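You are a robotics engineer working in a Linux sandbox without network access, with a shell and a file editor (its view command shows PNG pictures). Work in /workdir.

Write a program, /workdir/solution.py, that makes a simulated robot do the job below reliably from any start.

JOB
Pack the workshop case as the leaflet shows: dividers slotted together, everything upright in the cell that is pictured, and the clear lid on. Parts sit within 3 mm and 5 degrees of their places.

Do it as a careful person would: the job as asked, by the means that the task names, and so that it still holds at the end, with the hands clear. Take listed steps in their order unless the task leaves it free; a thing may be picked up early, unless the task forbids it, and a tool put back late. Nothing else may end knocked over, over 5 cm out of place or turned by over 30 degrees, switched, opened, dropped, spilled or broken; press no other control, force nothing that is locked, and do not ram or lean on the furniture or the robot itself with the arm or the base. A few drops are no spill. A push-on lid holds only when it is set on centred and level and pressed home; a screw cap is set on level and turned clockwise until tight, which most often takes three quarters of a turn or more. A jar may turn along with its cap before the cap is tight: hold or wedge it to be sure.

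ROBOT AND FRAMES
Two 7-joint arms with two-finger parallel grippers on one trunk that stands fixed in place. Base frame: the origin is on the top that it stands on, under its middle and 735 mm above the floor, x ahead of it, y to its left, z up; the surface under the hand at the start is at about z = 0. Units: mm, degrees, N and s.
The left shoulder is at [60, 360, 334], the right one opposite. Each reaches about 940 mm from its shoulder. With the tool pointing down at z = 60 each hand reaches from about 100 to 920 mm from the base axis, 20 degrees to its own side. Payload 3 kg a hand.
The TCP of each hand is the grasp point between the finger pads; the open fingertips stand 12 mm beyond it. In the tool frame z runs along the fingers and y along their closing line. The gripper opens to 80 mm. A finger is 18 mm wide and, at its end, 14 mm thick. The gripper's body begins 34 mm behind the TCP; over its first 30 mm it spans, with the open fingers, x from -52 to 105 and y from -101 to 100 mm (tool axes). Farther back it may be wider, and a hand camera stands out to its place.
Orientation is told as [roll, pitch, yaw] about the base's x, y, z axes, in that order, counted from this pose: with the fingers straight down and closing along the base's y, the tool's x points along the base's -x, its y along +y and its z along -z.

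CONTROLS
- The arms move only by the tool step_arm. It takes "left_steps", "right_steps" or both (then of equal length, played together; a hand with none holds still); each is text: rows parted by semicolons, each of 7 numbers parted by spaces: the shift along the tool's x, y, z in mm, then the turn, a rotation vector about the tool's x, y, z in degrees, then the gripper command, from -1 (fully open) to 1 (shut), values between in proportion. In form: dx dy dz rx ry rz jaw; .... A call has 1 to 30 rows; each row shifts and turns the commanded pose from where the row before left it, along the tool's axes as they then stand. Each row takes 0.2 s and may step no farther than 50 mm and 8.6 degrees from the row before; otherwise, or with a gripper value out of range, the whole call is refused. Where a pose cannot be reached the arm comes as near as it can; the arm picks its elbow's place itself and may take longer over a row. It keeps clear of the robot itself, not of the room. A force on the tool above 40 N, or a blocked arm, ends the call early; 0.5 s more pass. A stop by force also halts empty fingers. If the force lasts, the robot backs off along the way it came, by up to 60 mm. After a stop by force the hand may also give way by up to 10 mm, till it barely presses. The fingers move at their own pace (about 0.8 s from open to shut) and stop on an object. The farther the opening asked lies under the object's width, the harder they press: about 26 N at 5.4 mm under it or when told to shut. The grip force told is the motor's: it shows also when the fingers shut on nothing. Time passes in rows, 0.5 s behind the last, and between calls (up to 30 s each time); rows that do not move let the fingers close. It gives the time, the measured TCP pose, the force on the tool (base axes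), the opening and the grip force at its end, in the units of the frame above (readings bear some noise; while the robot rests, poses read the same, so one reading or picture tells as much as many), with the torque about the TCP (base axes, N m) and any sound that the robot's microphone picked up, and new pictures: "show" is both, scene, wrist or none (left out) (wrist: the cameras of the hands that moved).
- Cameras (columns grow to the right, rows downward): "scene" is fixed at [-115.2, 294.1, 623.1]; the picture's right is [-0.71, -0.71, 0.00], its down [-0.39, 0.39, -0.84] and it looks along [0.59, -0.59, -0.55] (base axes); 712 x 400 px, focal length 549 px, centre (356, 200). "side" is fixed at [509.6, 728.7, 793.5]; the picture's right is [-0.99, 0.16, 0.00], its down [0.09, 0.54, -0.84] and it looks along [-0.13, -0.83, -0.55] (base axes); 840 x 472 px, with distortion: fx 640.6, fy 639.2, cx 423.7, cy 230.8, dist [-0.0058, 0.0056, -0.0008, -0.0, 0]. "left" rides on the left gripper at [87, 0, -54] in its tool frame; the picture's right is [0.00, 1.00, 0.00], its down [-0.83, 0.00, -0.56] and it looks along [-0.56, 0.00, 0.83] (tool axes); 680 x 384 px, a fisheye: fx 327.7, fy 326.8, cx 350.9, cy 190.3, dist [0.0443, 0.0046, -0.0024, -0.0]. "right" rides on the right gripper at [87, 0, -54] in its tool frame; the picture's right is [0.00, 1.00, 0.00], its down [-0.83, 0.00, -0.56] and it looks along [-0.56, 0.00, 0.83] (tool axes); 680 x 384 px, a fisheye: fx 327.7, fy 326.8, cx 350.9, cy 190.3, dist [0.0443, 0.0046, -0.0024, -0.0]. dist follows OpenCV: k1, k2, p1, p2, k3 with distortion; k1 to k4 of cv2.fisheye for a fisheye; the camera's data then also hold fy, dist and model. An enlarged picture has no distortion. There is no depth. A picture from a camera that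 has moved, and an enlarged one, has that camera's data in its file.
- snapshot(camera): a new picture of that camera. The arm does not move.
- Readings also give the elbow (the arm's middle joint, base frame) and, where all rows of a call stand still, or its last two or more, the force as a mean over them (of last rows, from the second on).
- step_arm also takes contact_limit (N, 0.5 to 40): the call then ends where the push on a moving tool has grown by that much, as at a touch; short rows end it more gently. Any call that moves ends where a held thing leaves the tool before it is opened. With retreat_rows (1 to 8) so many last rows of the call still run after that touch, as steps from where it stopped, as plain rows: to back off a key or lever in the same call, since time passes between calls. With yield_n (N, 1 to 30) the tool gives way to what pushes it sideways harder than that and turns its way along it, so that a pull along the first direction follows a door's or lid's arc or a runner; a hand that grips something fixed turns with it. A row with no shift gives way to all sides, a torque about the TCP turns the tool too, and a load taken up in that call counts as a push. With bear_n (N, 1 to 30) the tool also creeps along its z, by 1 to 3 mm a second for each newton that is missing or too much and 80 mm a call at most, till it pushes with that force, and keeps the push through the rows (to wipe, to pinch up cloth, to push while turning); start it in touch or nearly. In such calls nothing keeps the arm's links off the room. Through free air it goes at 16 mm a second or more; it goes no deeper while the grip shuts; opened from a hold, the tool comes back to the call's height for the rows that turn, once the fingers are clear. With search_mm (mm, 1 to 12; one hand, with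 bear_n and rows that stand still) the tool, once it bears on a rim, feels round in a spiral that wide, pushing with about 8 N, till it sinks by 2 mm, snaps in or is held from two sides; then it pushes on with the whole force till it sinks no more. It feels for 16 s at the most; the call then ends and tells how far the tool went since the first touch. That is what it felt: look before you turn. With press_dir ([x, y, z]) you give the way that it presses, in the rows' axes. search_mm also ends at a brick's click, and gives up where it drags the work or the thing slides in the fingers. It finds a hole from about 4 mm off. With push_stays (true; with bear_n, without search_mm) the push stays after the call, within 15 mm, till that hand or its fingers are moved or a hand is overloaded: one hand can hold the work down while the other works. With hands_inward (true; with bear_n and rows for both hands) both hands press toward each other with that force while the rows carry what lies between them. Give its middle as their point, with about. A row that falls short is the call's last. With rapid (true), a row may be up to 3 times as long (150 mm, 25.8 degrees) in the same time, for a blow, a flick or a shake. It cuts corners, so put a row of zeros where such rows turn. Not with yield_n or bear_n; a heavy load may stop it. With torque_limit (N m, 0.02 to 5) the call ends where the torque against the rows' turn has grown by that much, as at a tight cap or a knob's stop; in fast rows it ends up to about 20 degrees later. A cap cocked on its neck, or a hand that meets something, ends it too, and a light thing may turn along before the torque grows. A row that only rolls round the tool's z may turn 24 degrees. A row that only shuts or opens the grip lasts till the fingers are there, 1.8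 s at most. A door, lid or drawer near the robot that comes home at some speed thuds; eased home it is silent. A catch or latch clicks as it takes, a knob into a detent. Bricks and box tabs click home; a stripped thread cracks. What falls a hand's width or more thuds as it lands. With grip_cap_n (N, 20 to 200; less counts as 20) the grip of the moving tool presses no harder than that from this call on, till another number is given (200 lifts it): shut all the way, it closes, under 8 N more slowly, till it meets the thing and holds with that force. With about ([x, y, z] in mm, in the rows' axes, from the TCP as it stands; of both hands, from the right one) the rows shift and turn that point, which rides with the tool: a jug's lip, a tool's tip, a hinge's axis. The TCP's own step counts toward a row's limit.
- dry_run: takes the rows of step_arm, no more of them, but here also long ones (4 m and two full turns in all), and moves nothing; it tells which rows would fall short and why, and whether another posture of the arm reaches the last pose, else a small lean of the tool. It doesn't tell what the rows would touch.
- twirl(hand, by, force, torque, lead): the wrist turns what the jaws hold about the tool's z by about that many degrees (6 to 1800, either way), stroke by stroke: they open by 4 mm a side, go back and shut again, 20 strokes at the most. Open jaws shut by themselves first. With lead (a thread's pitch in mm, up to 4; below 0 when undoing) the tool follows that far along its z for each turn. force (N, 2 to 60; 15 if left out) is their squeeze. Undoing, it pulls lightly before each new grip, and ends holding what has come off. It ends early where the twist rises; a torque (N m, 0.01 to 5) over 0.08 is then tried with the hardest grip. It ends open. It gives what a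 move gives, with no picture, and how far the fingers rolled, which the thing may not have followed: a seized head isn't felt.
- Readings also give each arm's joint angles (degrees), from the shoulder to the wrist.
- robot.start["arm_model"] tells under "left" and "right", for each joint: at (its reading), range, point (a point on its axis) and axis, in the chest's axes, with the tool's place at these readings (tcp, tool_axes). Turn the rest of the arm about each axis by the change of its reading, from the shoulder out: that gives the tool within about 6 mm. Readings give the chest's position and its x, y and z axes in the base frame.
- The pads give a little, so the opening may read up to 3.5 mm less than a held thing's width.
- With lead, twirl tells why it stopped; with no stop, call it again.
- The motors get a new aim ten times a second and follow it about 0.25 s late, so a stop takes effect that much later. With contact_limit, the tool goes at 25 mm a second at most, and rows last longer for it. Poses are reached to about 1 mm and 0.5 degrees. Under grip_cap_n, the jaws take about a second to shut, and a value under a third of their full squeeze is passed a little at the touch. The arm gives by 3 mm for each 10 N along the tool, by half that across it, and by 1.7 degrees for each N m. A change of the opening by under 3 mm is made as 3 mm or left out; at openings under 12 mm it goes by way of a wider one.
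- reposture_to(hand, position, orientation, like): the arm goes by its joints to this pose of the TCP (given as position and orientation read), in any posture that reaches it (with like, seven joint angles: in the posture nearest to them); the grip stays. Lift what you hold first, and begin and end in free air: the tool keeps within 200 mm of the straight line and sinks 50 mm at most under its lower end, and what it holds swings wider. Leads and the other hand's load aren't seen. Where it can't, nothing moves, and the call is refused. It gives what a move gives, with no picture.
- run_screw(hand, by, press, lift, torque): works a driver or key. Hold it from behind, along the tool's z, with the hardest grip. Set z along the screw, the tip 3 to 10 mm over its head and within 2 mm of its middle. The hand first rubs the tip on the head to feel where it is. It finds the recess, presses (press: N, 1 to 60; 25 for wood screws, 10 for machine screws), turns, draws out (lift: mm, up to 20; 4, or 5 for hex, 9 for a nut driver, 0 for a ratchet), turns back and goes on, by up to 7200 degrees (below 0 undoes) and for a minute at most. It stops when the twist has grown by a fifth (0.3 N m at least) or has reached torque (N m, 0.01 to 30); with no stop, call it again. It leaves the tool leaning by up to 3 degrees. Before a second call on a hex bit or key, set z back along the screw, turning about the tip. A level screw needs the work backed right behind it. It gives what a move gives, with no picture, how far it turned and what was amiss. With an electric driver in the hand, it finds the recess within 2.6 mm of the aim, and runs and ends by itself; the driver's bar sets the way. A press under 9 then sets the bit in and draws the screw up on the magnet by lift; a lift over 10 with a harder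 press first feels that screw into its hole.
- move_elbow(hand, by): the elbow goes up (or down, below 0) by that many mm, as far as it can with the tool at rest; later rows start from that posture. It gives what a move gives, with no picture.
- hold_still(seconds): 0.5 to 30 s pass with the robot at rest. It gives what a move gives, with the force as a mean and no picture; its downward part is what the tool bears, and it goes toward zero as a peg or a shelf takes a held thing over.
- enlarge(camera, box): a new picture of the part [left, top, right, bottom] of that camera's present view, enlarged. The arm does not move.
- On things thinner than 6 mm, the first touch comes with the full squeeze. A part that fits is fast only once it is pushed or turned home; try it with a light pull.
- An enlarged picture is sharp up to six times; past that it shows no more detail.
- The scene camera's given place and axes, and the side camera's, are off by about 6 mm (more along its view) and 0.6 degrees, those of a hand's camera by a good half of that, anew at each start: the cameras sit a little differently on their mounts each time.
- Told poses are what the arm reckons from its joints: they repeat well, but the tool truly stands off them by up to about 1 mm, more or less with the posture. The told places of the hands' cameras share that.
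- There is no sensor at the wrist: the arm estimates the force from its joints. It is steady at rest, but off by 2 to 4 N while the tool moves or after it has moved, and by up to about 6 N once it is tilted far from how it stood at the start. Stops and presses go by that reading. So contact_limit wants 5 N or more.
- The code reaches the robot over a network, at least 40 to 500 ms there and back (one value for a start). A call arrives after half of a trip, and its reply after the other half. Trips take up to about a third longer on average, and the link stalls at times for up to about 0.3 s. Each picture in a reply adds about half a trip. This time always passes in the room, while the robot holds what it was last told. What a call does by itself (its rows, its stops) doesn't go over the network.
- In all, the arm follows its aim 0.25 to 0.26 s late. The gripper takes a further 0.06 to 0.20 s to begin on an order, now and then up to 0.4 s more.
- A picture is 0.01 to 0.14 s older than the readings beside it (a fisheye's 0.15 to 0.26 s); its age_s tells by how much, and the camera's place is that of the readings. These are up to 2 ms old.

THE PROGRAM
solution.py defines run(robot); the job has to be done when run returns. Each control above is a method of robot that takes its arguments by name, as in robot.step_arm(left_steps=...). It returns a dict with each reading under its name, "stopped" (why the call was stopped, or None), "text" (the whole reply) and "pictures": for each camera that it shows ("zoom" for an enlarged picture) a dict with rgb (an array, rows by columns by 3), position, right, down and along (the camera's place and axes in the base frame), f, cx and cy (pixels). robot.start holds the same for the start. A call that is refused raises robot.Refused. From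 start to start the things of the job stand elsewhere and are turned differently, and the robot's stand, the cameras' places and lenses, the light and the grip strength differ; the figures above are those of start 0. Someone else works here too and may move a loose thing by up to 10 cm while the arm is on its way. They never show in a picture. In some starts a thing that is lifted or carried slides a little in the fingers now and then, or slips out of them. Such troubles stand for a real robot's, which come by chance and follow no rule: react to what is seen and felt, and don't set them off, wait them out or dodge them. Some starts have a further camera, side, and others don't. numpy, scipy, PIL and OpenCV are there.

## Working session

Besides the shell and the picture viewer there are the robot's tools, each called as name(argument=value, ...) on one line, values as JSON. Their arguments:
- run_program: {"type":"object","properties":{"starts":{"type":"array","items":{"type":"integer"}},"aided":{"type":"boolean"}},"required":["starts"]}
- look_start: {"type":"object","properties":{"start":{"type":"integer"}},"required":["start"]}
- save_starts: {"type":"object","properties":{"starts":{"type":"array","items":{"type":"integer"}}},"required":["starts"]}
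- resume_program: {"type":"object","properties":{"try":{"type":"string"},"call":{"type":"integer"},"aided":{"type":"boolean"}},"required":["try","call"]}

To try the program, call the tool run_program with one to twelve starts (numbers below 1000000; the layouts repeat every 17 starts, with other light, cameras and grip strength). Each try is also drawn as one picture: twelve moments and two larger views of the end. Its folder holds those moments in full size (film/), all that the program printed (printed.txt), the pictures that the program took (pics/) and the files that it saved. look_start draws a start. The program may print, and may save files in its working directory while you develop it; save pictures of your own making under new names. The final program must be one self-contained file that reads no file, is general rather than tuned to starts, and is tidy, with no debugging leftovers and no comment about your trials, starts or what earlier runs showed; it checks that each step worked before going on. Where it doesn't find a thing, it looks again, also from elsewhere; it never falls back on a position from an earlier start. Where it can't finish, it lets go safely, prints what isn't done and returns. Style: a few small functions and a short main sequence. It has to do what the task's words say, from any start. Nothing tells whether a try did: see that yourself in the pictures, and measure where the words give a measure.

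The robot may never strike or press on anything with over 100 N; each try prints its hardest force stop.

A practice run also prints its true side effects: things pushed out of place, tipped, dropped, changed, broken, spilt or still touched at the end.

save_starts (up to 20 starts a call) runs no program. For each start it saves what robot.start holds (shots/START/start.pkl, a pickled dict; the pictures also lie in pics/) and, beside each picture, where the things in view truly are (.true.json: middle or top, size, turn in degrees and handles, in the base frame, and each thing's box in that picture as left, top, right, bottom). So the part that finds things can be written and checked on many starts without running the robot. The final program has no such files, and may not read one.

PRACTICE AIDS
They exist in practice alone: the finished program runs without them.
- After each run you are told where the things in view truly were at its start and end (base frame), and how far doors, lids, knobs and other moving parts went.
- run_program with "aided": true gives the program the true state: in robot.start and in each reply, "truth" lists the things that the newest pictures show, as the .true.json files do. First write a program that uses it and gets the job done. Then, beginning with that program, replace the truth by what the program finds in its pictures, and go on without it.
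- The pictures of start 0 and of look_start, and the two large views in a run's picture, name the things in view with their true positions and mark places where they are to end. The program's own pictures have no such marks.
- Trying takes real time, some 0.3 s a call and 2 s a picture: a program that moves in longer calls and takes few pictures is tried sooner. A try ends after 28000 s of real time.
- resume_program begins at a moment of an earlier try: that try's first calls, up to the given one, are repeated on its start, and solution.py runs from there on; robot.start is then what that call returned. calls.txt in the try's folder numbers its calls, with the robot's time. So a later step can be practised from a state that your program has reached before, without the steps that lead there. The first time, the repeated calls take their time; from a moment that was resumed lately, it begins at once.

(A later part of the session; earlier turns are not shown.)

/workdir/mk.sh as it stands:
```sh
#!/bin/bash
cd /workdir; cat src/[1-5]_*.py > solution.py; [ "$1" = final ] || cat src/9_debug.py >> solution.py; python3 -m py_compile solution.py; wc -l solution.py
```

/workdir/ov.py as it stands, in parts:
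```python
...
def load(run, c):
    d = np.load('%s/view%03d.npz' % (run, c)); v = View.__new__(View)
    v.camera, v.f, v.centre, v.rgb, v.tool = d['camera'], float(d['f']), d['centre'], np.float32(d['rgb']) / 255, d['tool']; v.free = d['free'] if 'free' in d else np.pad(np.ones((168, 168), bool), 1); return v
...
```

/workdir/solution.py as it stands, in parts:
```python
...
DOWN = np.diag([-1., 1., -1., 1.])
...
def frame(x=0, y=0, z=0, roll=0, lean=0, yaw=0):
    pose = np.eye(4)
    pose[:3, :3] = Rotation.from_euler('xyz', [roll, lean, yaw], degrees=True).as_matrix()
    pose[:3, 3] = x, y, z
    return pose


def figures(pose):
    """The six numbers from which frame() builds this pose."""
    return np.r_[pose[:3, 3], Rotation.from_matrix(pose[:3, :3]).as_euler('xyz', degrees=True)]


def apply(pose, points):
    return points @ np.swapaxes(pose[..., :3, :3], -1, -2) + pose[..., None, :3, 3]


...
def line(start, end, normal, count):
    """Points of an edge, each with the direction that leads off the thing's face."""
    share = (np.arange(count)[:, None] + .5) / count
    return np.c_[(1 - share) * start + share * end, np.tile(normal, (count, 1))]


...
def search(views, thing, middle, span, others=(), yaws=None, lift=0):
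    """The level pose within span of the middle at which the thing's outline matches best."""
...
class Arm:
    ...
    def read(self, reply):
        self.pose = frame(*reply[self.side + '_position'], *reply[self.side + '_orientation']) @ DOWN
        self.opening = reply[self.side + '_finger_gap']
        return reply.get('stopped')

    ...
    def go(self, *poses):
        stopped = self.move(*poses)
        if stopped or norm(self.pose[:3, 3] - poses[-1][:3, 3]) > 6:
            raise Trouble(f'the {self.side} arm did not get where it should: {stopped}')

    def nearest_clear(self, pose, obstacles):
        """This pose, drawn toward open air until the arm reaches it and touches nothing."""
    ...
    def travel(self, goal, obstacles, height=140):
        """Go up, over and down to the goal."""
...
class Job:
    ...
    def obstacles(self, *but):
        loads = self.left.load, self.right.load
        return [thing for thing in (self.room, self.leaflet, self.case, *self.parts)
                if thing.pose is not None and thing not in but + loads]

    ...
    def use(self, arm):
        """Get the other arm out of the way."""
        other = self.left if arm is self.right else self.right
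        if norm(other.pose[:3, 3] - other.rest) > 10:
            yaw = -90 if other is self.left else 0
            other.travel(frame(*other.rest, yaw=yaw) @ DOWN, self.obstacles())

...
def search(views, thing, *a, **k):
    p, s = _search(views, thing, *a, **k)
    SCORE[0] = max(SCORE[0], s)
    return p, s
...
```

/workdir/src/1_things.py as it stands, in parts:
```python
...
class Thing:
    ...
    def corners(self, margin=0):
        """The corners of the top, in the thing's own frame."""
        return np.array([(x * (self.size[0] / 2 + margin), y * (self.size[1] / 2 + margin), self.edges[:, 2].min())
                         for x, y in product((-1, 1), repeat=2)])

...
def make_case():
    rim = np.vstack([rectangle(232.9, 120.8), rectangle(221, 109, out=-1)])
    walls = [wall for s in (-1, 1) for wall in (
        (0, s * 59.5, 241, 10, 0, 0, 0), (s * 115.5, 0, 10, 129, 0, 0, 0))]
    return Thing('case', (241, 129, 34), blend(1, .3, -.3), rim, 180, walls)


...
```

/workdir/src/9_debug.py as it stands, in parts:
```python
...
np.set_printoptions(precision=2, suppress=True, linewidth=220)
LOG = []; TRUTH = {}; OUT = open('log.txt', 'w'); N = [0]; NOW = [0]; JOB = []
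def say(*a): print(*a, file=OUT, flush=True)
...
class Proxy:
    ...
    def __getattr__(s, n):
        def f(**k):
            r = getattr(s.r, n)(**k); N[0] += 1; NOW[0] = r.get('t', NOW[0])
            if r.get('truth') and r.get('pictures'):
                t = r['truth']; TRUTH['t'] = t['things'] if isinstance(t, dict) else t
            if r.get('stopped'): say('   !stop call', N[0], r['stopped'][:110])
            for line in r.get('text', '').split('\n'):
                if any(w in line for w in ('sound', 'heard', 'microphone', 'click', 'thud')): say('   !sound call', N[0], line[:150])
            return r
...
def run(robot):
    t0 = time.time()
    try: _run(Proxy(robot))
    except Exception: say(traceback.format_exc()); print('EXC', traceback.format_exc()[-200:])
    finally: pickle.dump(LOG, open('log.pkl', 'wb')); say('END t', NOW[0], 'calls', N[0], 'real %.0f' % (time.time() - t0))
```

View /workdir/v/a.png

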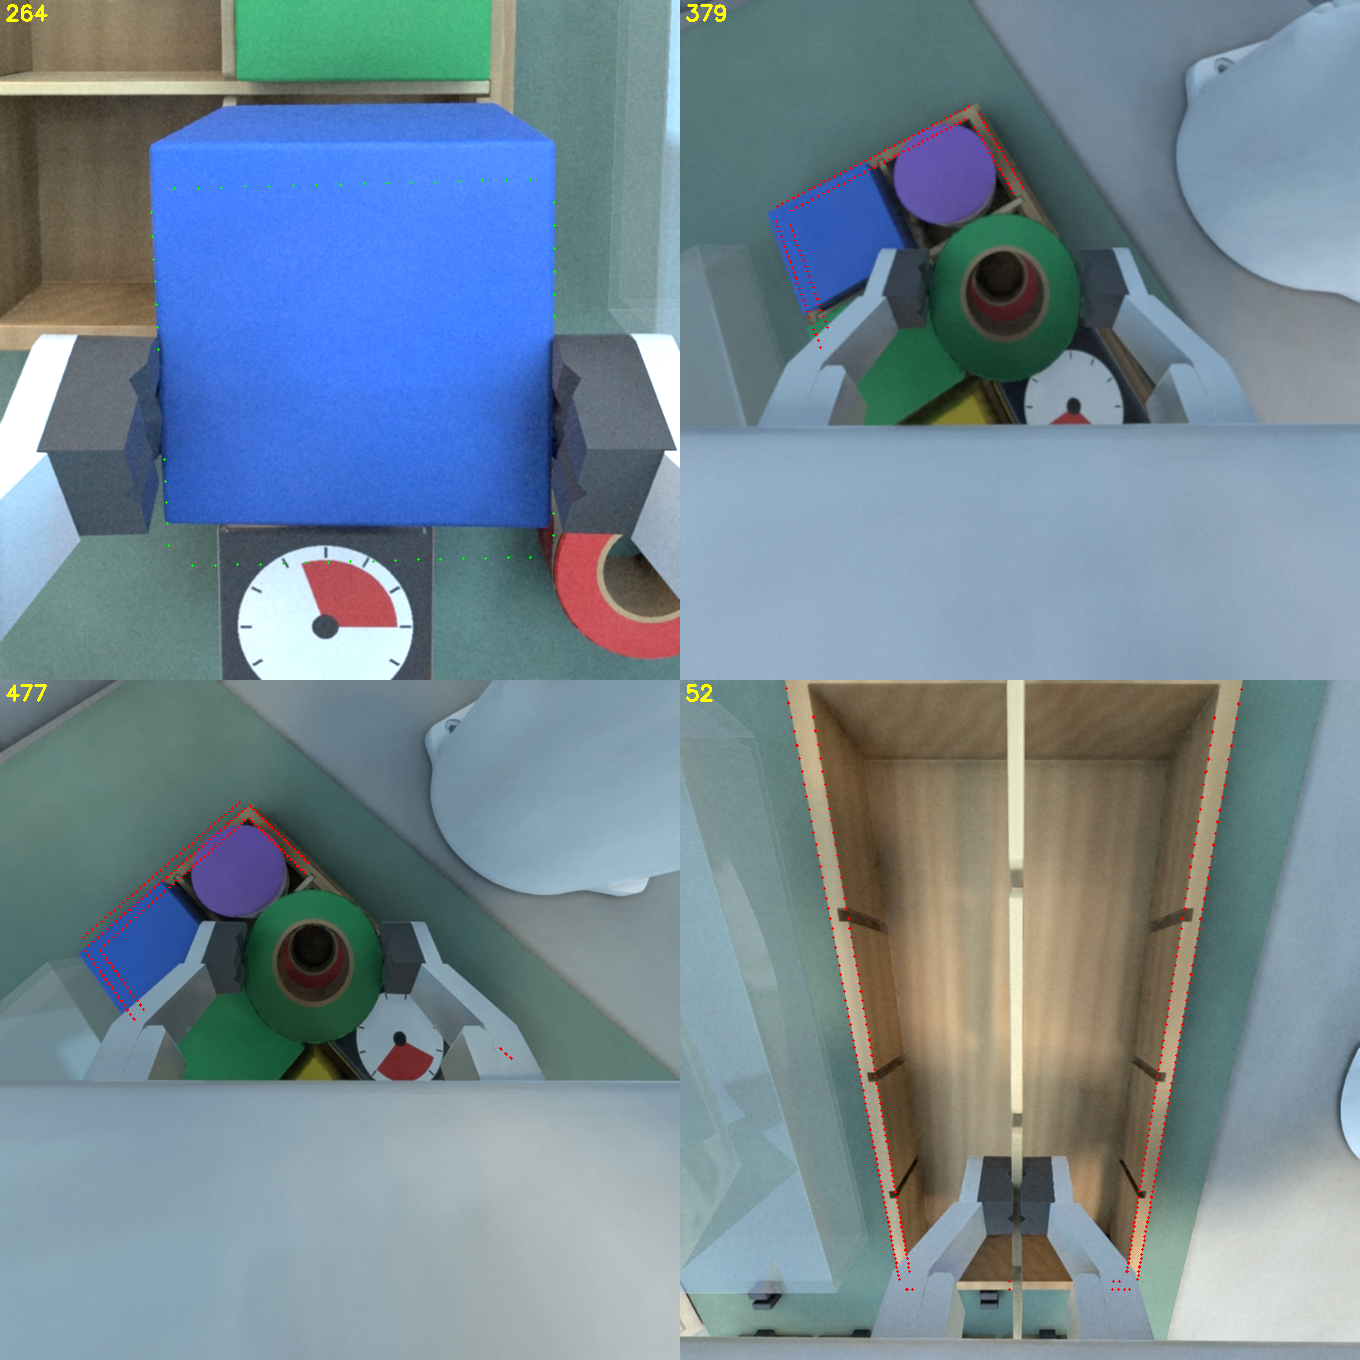

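```bash
cd /workdir; python3 - <<'EOF'
s=open('src/9_debug.py').read()
s=s.replace("('sound', 'heard', 'microphone', 'click', 'thud')): say('   !sound call', N[0], line[:150])","('sound', 'heard', 'microphone', 'click', 'thud', 'out of reach', 'short by')): say('   !text call', N[0], line[:190])")
s=s.replace("N[0] += 1; NOW[0]","N[0] += 1; CALLS.append((n, k, {a: b for a, b in r.items() if a != 'pictures'})); NOW[0]")
s=s.replace("LOG = [];","LOG = []; CALLS = [];").replace("pickle.dump(LOG, open('log.pkl', 'wb'));","pickle.dump(LOG, open('log.pkl', 'wb')); pickle.dump(CALLS, open('calls.pkl', 'wb'));")
open('src/9_debug.py','w').write(s)
EOF
./mk.sh; sed -n 30,36p runs/022_start1/calls.txt; cat >> solution.py <<'EOF'
def _run(robot):
    class P:
        start = dict(robot.start, pictures={s: robot.snapshot(camera=s)['pictures'][s] for s in ('left', 'right')})
        def __getattr__(s, n): return getattr(robot, n)
    job = Job(P()); job.case.pose = frame(271, -363, 42, yaw=-89.5); job.leaflet.pose = frame(524, -374, 0, yaw=5.5)
    arm = job.left
    job.use(arm)
    for k in range(2):
        for yaw, lean in arm.outlooks:
            pose = frame(*job.case.pose[:3, 3], 0, lean, yaw) @ DOWN
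            pose = pose @ frame(*-apply(arm.eye, np.array([[0, 0, 230]]))[0])
            pose = arm.nearest_clear(pose, job.obstacles())
            try: arm.travel(pose, job.obstacles())
            except Trouble as t: say(t)
            say(N[0], figures(pose @ DOWN), figures(arm.pose @ DOWN), CALLS[-1][2]['left_elbow'], CALLS[-1][2]['right_elbow'])
EOF
```

```text
982 solution.py
30 78.2 s step_arm
31 79.5 s hold_still
32 79.8 s enlarge
33 84.0 s step_arm
34 90.1 s step_arm
35 91.8 s step_arm
36 92.7 s step_arm
```

resume_program(try="022_start1", call=32, aided=true)

```text
start 1: the program ran to its end; ended at 101 s after 9 calls; force stops 0; side effects: none; picture: runs/023_start1/film.png
truly, at the start (base frame, mm): workshop case middle [250.0, -363.0, 25.0], turned -89.0 degrees; long divider middle [343.0, -197.0, 22.0], turned 1.0 degrees; short divider middle [397.0, -146.0, 22.0], turned 1.0 degrees; short divider middle [396.0, -96.0, 22.0], turned 1.0 degrees; short divider middle [262.0, -148.0, 22.0], turned 1.0 degrees; pink note cube middle [437.0, -541.0, 31.0], turned -89.0 degrees; yellow note cube middle [273.0, -625.0, 31.0], turned -89.0 degrees; green note cube middle [187.0, -544.0, 31.0], turned -89.0 degrees; blue note cube middle [438.0, -623.0, 31.0], turned -89.0 degrees; pin tub middle [355.0, -624.0, 31.0], turned -89.0 degrees; timer middle [272.0, -543.0, 28.0], turned -89.0 degrees; magnet tub middle [171.0, -96.0, 31.0], turned -89.0 degrees; red sticker roll middle [354.0, -542.0, 19.0], turned -89.0 degrees; green sticker roll middle [188.0, -626.0, 19.0], turned -89.0 degrees; clear lid middle [410.0, -361.0, 37.0], turned -89.0 degrees; blue ink cartridge middle [487.0, 15.0, 60.0], turned -90.0 degrees
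truly, at the end (base frame, mm): workshop case middle [271.0, -363.0, 25.0], turned -89.0 degrees; long divider middle [343.0, -197.0, 22.0], turned 1.0 degrees; short divider middle [397.0, -146.0, 22.0], turned 1.0 degrees; short divider middle [396.0, -96.0, 22.0], turned 1.0 degrees; short divider middle [262.0, -148.0, 22.0], turned 1.0 degrees; pink note cube middle [437.0, -541.0, 31.0], turned -89.0 degrees; yellow note cube middle [273.0, -625.0, 31.0], turned -89.0 degrees; green note cube middle [187.0, -544.0, 31.0], turned -89.0 degrees; blue note cube middle [438.0, -623.0, 31.0], turned -89.0 degrees; pin tub middle [355.0, -624.0, 31.0], turned -89.0 degrees; timer middle [272.0, -543.0, 28.0], turned -89.0 degrees; magnet tub middle [171.0, -96.0, 31.0], turned -89.0 degrees; red sticker roll middle [354.0, -542.0, 19.0], turned -89.0 degrees; green sticker roll middle [188.0, -626.0, 19.0], turned -89.0 degrees; clear lid middle [410.0, -361.0, 37.0], turned -89.0 degrees; green work board middle [310.0, -362.0, 9.0], turned -89.0 degrees
```

```bash
cd /workdir; cut -c1-230 runs/023_start1/log.txt; python3 - <<'EOF'
import pickle
C=pickle.load(open('runs/023_start1/calls.pkl','rb'))
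for n,k,r in C[3:4]: print(r['text'][:1500])
EOF
```

```text
   !text call 4 left hand out of reach, approached as far as the arm can: row 17 (row 17: the arm would meet the other arm; short by 21.0 mm and 0.0 degrees)
the left arm did not get where it should: None
4 [ 271.23 -329.61  180.08    0.      4.    -90.  ] [ 277.3 -309.2  184.9    0.     3.9  -89.8] [244.2, 143.0, 494.8] [-12.1, -308.0, 648.0]
   !text call 5 left hand out of reach, approached as far as the arm can: row 9 (row 9: the arm would meet the other arm; short by 4.0 mm and 7.0 degrees)
the left arm did not get where it should: None
5 [ 294.68 -363.23  182.07    0.      8.   -180.  ] [ 285.3 -334.7  184.6   -0.3    5.7 -131.4] [283.1, 128.1, 387.9] [-12.1, -308.0, 648.0]
   !text call 6 left hand out of reach, approached as far as the arm can: row 3 (row 3: the arm would meet the other arm; short by 1.0 mm and 7.0 degrees)
the left arm did not get where it should: None
6 [ 266.32 -337.77  181.72    0.     28.    100.  ] [ 285.3 -334.6  184.6   -0.3    5.7 -131.3] [283.1, 128.1, 387.9] [-12.1, -308.0, 648.0]
7 [ 271.23 -329.61  180.08    0.      4.    -90.  ] [ 271.2 -329.   180.2    0.2    3.9  -90.2] [290.9, 135.0, 389.0] [-12.1, -308.0, 648.0]
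   !text call 8 left hand out of reach, approached as far as the arm can: row 4 (row 4: the arm would meet the other arm; short by 1.0 mm and 3.0 degrees)
the left arm did not get where it should: None
8 [ 294.68 -363.23  182.07    0.      8.   -180.  ] [ 274.3 -334.1  179.    -0.1    4.6 -101.9] [285.0, 128.0, 381.0] [-12.1, -308.0, 648.0]
   !text call 9 left hand out of reach, approached as far as the arm can: row 3 (row 3: the arm would meet the other arm; short by 0.0 mm and 7.0 degrees)
the left arm did not get where it should: None
9 [ 266.32 -337.77  181.72    0.     28.    100.  ] [ 274.5 -334.1  179.1    0.     4.5 -101.7] [286.1, 128.1, 381.0] [-12.1, -308.0, 648.0]
END t 101.0 calls 9 real 13
t: 90.3
left_position: [277.3, -309.2, 184.9]
left_orientation: [0.0, 3.9, -89.8]
left_wrist_force: [0.3, 1.1, -1.0]
left_ft_torque: [-0.08, 0.12, -0.03]
left_finger_gap: 80.0
left_finger_force: 0.0
left_joint angles: [37.0, 50.2, 49.4, 81.9, -39.5, 70.0, 2.5]
left_elbow: [244.2, 143.0, 494.8]
left hand out of reach, approached as far as the arm can: row 17 (row 17: the arm would meet the other arm; short by 21.0 mm and 0.0 degrees)
right_position: [379.2, -500.1, 620.4]
right_orientation: [0.0, 0.3, 0.0]
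right_wrist_force: [-1.2, 3.0, -3.3]
right_ft_torque: [-0.14, -0.35, 0.07]
right_finger_gap: 80.0
right_finger_force: 0.1
right_joint angles: [-31.4, -30.4, 4.8, 105.2, 2.4, 105.4, -26.6]
right_elbow: [-12.1, -308.0, 648.0]
left joints allow a turn about the tool's z of: [220.0, 0.0]
chest position: [-0.1, 0.0, 334.2]
chest axes: [[1.0, -0.0001, 0.0], [0.0001, 1.0, 0.0], [0.0, 0.0, 1.0]]
head pan, tilt: [-33.7, 61.0]
```

```bash
cd /workdir; ./mk.sh; cat >> solution.py <<'EOF'
import re
def _run(robot):
    class P:
        start = dict(robot.start, pictures={s: robot.snapshot(camera=s)['pictures'][s] for s in ('left', 'right')})
        def __getattr__(s, n): return getattr(robot, n)
    job = Job(P()); L, Rr = job.left, job.right
    def dry(arm, *poses):
        poses = (arm.pose, *poses); rows = []
        for a, b in zip(poses, poses[1:]):
            turn = Rotation.from_matrix(a[:3, :3].T @ b[:3, :3]).as_rotvec(degrees=True); shift = a[:3, :3].T @ (b[:3, 3] - a[:3, 3])
            rows.append(' '.join('%.2f' % v for v in (*shift, *turn, -1)))
        return robot.r.dry_run(**{arm.side + '_steps': ';'.join(rows)})['text']
    job.use(L)
    L.go(frame(400, -200, 200, yaw=-100) @ DOWN)
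    for rest in [(380, -500, 620), (350, -380, 700), (350, -300, 700), (330, -220, 720)]:
        Rr.go(frame(*rest) @ DOWN); say(rest, CALLS[-1][2]['right_joint angles'])
        for yaw, lean in ((-270, 16), (-90, 4), (-180, 8), (-225, 16)):
            row = []
            for z in (60, 120, 180):
                for y in (-365, -330):
                    t = dry(L, frame(400, -200, 200, 0, lean, (yaw - 100) / 2) @ DOWN, frame(400, -200, 200, 0, lean, yaw) @ DOWN, frame(350, y, z, 0, lean, yaw) @ DOWN, frame(200, y, z, 0, lean, yaw) @ DOWN)
                    m = re.search(r'row (\d): ([^;]*); short by ([\d.]+) mm and ([\d.]+)', t)
                    row.append('%s%s:%3.0f' % (m[1], 'B' if 'body' in m[2] else 'A' if 'other' in m[2] else 'S', 200 + float(m[3])) if m else 'ok    ')
            say('   ', yaw, lean, *row)
EOF
```

```text
982 solution.py
```

resume_program(try="022_start1", call=32, aided=true)

```text
start 1: the program ran to its end; ended at 118 s after 104 calls; force stops 0; side effects: none; picture: runs/024_start1/film.png
truly, at the start (base frame, mm): workshop case middle [250.0, -363.0, 25.0], turned -89.0 degrees; long divider middle [343.0, -197.0, 22.0], turned 1.0 degrees; short divider middle [397.0, -146.0, 22.0], turned 1.0 degrees; short divider middle [396.0, -96.0, 22.0], turned 1.0 degrees; short divider middle [262.0, -148.0, 22.0], turned 1.0 degrees; pink note cube middle [437.0, -541.0, 31.0], turned -89.0 degrees; yellow note cube middle [273.0, -625.0, 31.0], turned -89.0 degrees; green note cube middle [187.0, -544.0, 31.0], turned -89.0 degrees; blue note cube middle [438.0, -623.0, 31.0], turned -89.0 degrees; pin tub middle [355.0, -624.0, 31.0], turned -89.0 degrees; timer middle [272.0, -543.0, 28.0], turned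 -89.0 degrees; magnet tub middle [171.0, -96.0, 31.0], turned -89.0 degrees; red sticker roll middle [354.0, -542.0, 19.0], turned -89.0 degrees; green sticker roll middle [188.0, -626.0, 19.0], turned -89.0 degrees; clear lid middle [410.0, -361.0, 37.0], turned -89.0 degrees; blue ink cartridge middle [487.0, 15.0, 60.0], turned -90.0 degrees
truly, at the end (base frame, mm): workshop case middle [271.0, -363.0, 25.0], turned -89.0 degrees; long divider middle [343.0, -197.0, 22.0], turned 1.0 degrees; short divider middle [397.0, -146.0, 22.0], turned 1.0 degrees; short divider middle [396.0, -96.0, 22.0], turned 1.0 degrees; short divider middle [262.0, -148.0, 22.0], turned 1.0 degrees; pink note cube middle [437.0, -541.0, 31.0], turned -89.0 degrees; yellow note cube middle [273.0, -625.0, 31.0], turned -89.0 degrees; green note cube middle [187.0, -544.0, 31.0], turned -89.0 degrees; blue note cube middle [438.0, -623.0, 31.0], turned -89.0 degrees; pin tub middle [355.0, -624.0, 31.0], turned -89.0 degrees; timer middle [272.0, -543.0, 28.0], turned -89.0 degrees; magnet tub middle [171.0, -96.0, 31.0], turned -89.0 degrees; red sticker roll middle [354.0, -542.0, 19.0], turned -89.0 degrees; green sticker roll middle [188.0, -626.0, 19.0], turned -89.0 degrees; clear lid middle [410.0, -361.0, 37.0], turned -89.0 degrees; blue ink cartridge middle [487.0, 15.0, 60.0], turned -90.0 degrees
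```

```bash
cd /workdir; cut -c1-200 runs/024_start1/log.txt
```

```text
(380, -500, 620) [-31.5, -30.6, 4.9, 105.5, 2.4, 104.8, -26.2]
    -270 16 4B:264 4B:260 4A:260 4B:241 4A:240 4A:240
    -90 4 4A:270 4B:270 4A:290 4A:270 4A:290 4A:260
    -180 8 4A:263 4A:236 4A:312 4A:275 4A:312 4A:287
    -225 16 4A:255 4B:262 4A:266 4A:259 4A:284 4A:254
(350, -380, 700) [-29.9, -32.9, 12.7, 91.8, 8.1, 119.8, -15.0]
    -270 16 4B:264 4B:260 4A:258 4B:241 4A:230 4A:239
    -90 4 4B:269 4B:269 4A:290 4A:270 4A:280 4A:260
    -180 8 4A:263 4A:238 4A:312 4A:275 4A:312 4A:275
    -225 16 4B:255 4B:262 4A:256 4A:255 4A:284 4A:247
(350, -300, 700) [-29.6, -33.8, 20.1, 90.3, 12.8, 121.6, -6.3]
    -270 16 4B:264 4B:260 4A:260 4B:241 4A:230 4A:238
    -90 4 4B:270 4B:270 4A:290 4A:270 4A:280 4A:260
    -180 8 4A:263 4A:238 4A:312 4A:275 4A:312 4A:275
    -225 16 4B:255 4B:262 4A:256 4A:254 4A:284 4A:245
(330, -220, 720) [-28.5, -33.1, 26.5, 83.2, 17.9, 125.7, 5.0]
    -270 16 4B:264 4B:260 4A:260 4B:241 4A:230 4A:238
    -90 4 4B:270 4B:270 4A:290 4A:270 4A:280 4A:260
    -180 8 4A:263 4A:236 4A:312 4A:275 4A:312 4A:275
    -225 16 4B:255 4B:262 4A:256 4A:254 4A:284 4A:245
END t 111.8 calls 8 real 54
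```

```bash
cd /workdir; python3 - <<'EOF'
import numpy as np, pickle
exec(open('src/1_things.py').read() + open('src/2_vision.py').read())
for run,c in (('022_start10',47),('022_start10',52),('022_start2',379),('022_start10',20)):
    try: d=np.load(f'runs/{run}/view{c:03d}.npz')
    except Exception as e: print(e); continue
    cam=d['camera']; print(c, d['f'], d['centre'], 'half deg', np.degrees(np.arctan(340/d['f'])), 'cam', cam[:3,3].round(), 'axis', cam[:3,2].round(2), 'tool z', d['tool'][:3,2].round(2), 'angle to tool', np.degrees(np.arccos(cam[:3,2]@d['tool'][:3,2])).round(1))
    P=apply(frame(307,-370,42,yaw=-90), make_case().corners()); L=apply(inv(cam),P); print(np.degrees(np.arctan2(L[:,:2],L[:,2:])).round())
EOF
```

```text
47 332.6 [332.9 396.9] half deg 45.63034740155576 cam [ 307. -406.  169.] axis [-0.    0.31 -0.95] tool z [-0.   -0.28 -0.96] angle to tool 34.2
[[ 20.  33.]
 [-21.  33.]
 [ 34. -52.]
 [-34. -52.]]
52 283.4 [343.5 390.3] half deg 50.18779937007124 cam [ 304. -407.  145.] axis [-0.    0.31 -0.95] tool z [-0.01 -0.27 -0.96] angle to tool 34.2
[[ 23.  38.]
 [-24.  39.]
 [ 40. -57.]
 [-43. -57.]]
379 320.9 [319.7 146.4] half deg 46.655386398983545 cam [ 249. -410.  212.] axis [-0.14 -0.27 -0.95] tool z [-0.38 -0.69 -0.61] angle to tool 34.4
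[[ 35.  57.]
 [-16.  67.]
 [-10.  -6.]
 [-41.  14.]]
[Errno 2] No such file or directory: 'runs/022_start10/view020.npz'
```

```bash
cd /workdir; grep -h "note result" runs/022_start*/log.txt | sed 's/[][]/ /g' | awk '{print $3,$4,$5}' | sort -k1 -n | tail -4; grep -h "note result" runs/022_start*/log.txt | sed 's/[][]/ /g' | awk '{print $3,$4,$5}' | sort -k2 -n | tail -6;  grep -h "note result" runs/022_start*/log.txt | sed 's/[][]/ /g' | awk '{print $3,$4,$5}' | sort -k3 -n | head -5; grep -h "note press" runs/022_start*/log.txt; grep -h "note sunk" runs/022_start*/log.txt | awk '{printf "%s ", $3}'; echo; grep -h "note left" runs/022_start*/log.txt | sed 's/[][]/ /g' | awk '{printf "%.1f ", $5-$9}'; echo; grep -h "note short" runs/022_start*/log.txt; grep -h "note mount" runs/022_start*/log.txt | awk '{printf "%s ", $NF}'
```

```text
1.74 0.15 0.9
1.8 1.5 0.9
1.83 1.68 1.0
1.92 0.9 1.0
0.7 2.95 0.8
0.98 3.02 1.0
0.95 3.03 1.0
0.9 3.19 1.0
0.96 3.19 1.0
0.89 3.26 0.8
1.05 1.94 0.5
0.51 1.12 0.7
0.8 1.15 0.7
0.46 1.22 0.8
0.7 2.95 0.8
   note press [-0.53 -0.15 -1.63 -0.18 -0.12  0.14]
   note press [-0.44 -0.38 -1.36 -0.07  0.16  0.17]
   note press [-0.37  0.2  -1.95  0.03 -0.08  0.04]
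   note press [-0.03  0.27 -2.58 -0.09  0.25 -0.01]
   note press [ 0.05 -0.08 -0.64 -0.13 -0.02 -0.04]
   note press [-0.26  0.36 -3.58 -0.07  0.09 -0.26]
   note press [-0.42 -0.53 -0.49 -0.12  0.06 -0.15]
   note press [-0.57  0.11 -1.4  -0.31  0.04 -0.23]
28.1 27.8 28.3 27.6 28.1 28.5 28.0 28.3 28.2 28.1 28.3 28.4 28.3 27.7 28.5 28.1 28.1 28.3 28.4 28.3 28.0 16.5 27.8 27.9 28.0 28.1 28.1 28.1 28.0 17.5 18.2 27.4 28.0 27.5 28.1 28.5 27.9 28.2 28.4 27.9 27.7 28.1 28.0 
0.4 -0.2 0.2 0.1 0.5 -0.1 0.2 0.2 -0.8 -1.1 0.4 -1.6 -0.4 -0.3 0.5 0.3 -0.1 1.1 0.2 -0.8 -0.4 -1.5 0.3 -0.0 -0.3 0.2 0.2 0.9 -0.2 0.3 -1.0 0.3 5.7 -1.9 0.1 -0.1 0.5 0.5 -0.5 -1.5 -0.3 0.2 -1.2 -0.2 -1.8 0.1 -0.3 -0.7 0.2 -0.7 1.5 0.8 0.1 -0.7 0.5 -0.6 0.9 -0.4 0.7 0.3 -1.2 0.6 -0.5 0.1 -0.8 -0.8 -1.5 0.3 0.0 0.2 0.0 0.6 -0.1 0.4 -1.2 -0.3 0.1 -0.3 0.4 -0.3 0.1 -0.0 -0.0 -0.0 0.4 0.3 0.4 0.1 0.4 -0.1 -1.8 0.6 -1.2 
1.2 1.2 1.6 1.8 0.9 1.0 1.3 0.6 0.9 0.7 1.1 1.8 2.0 0.6 1.0 1.0 1.4 1.5 0.6 1.1 
```

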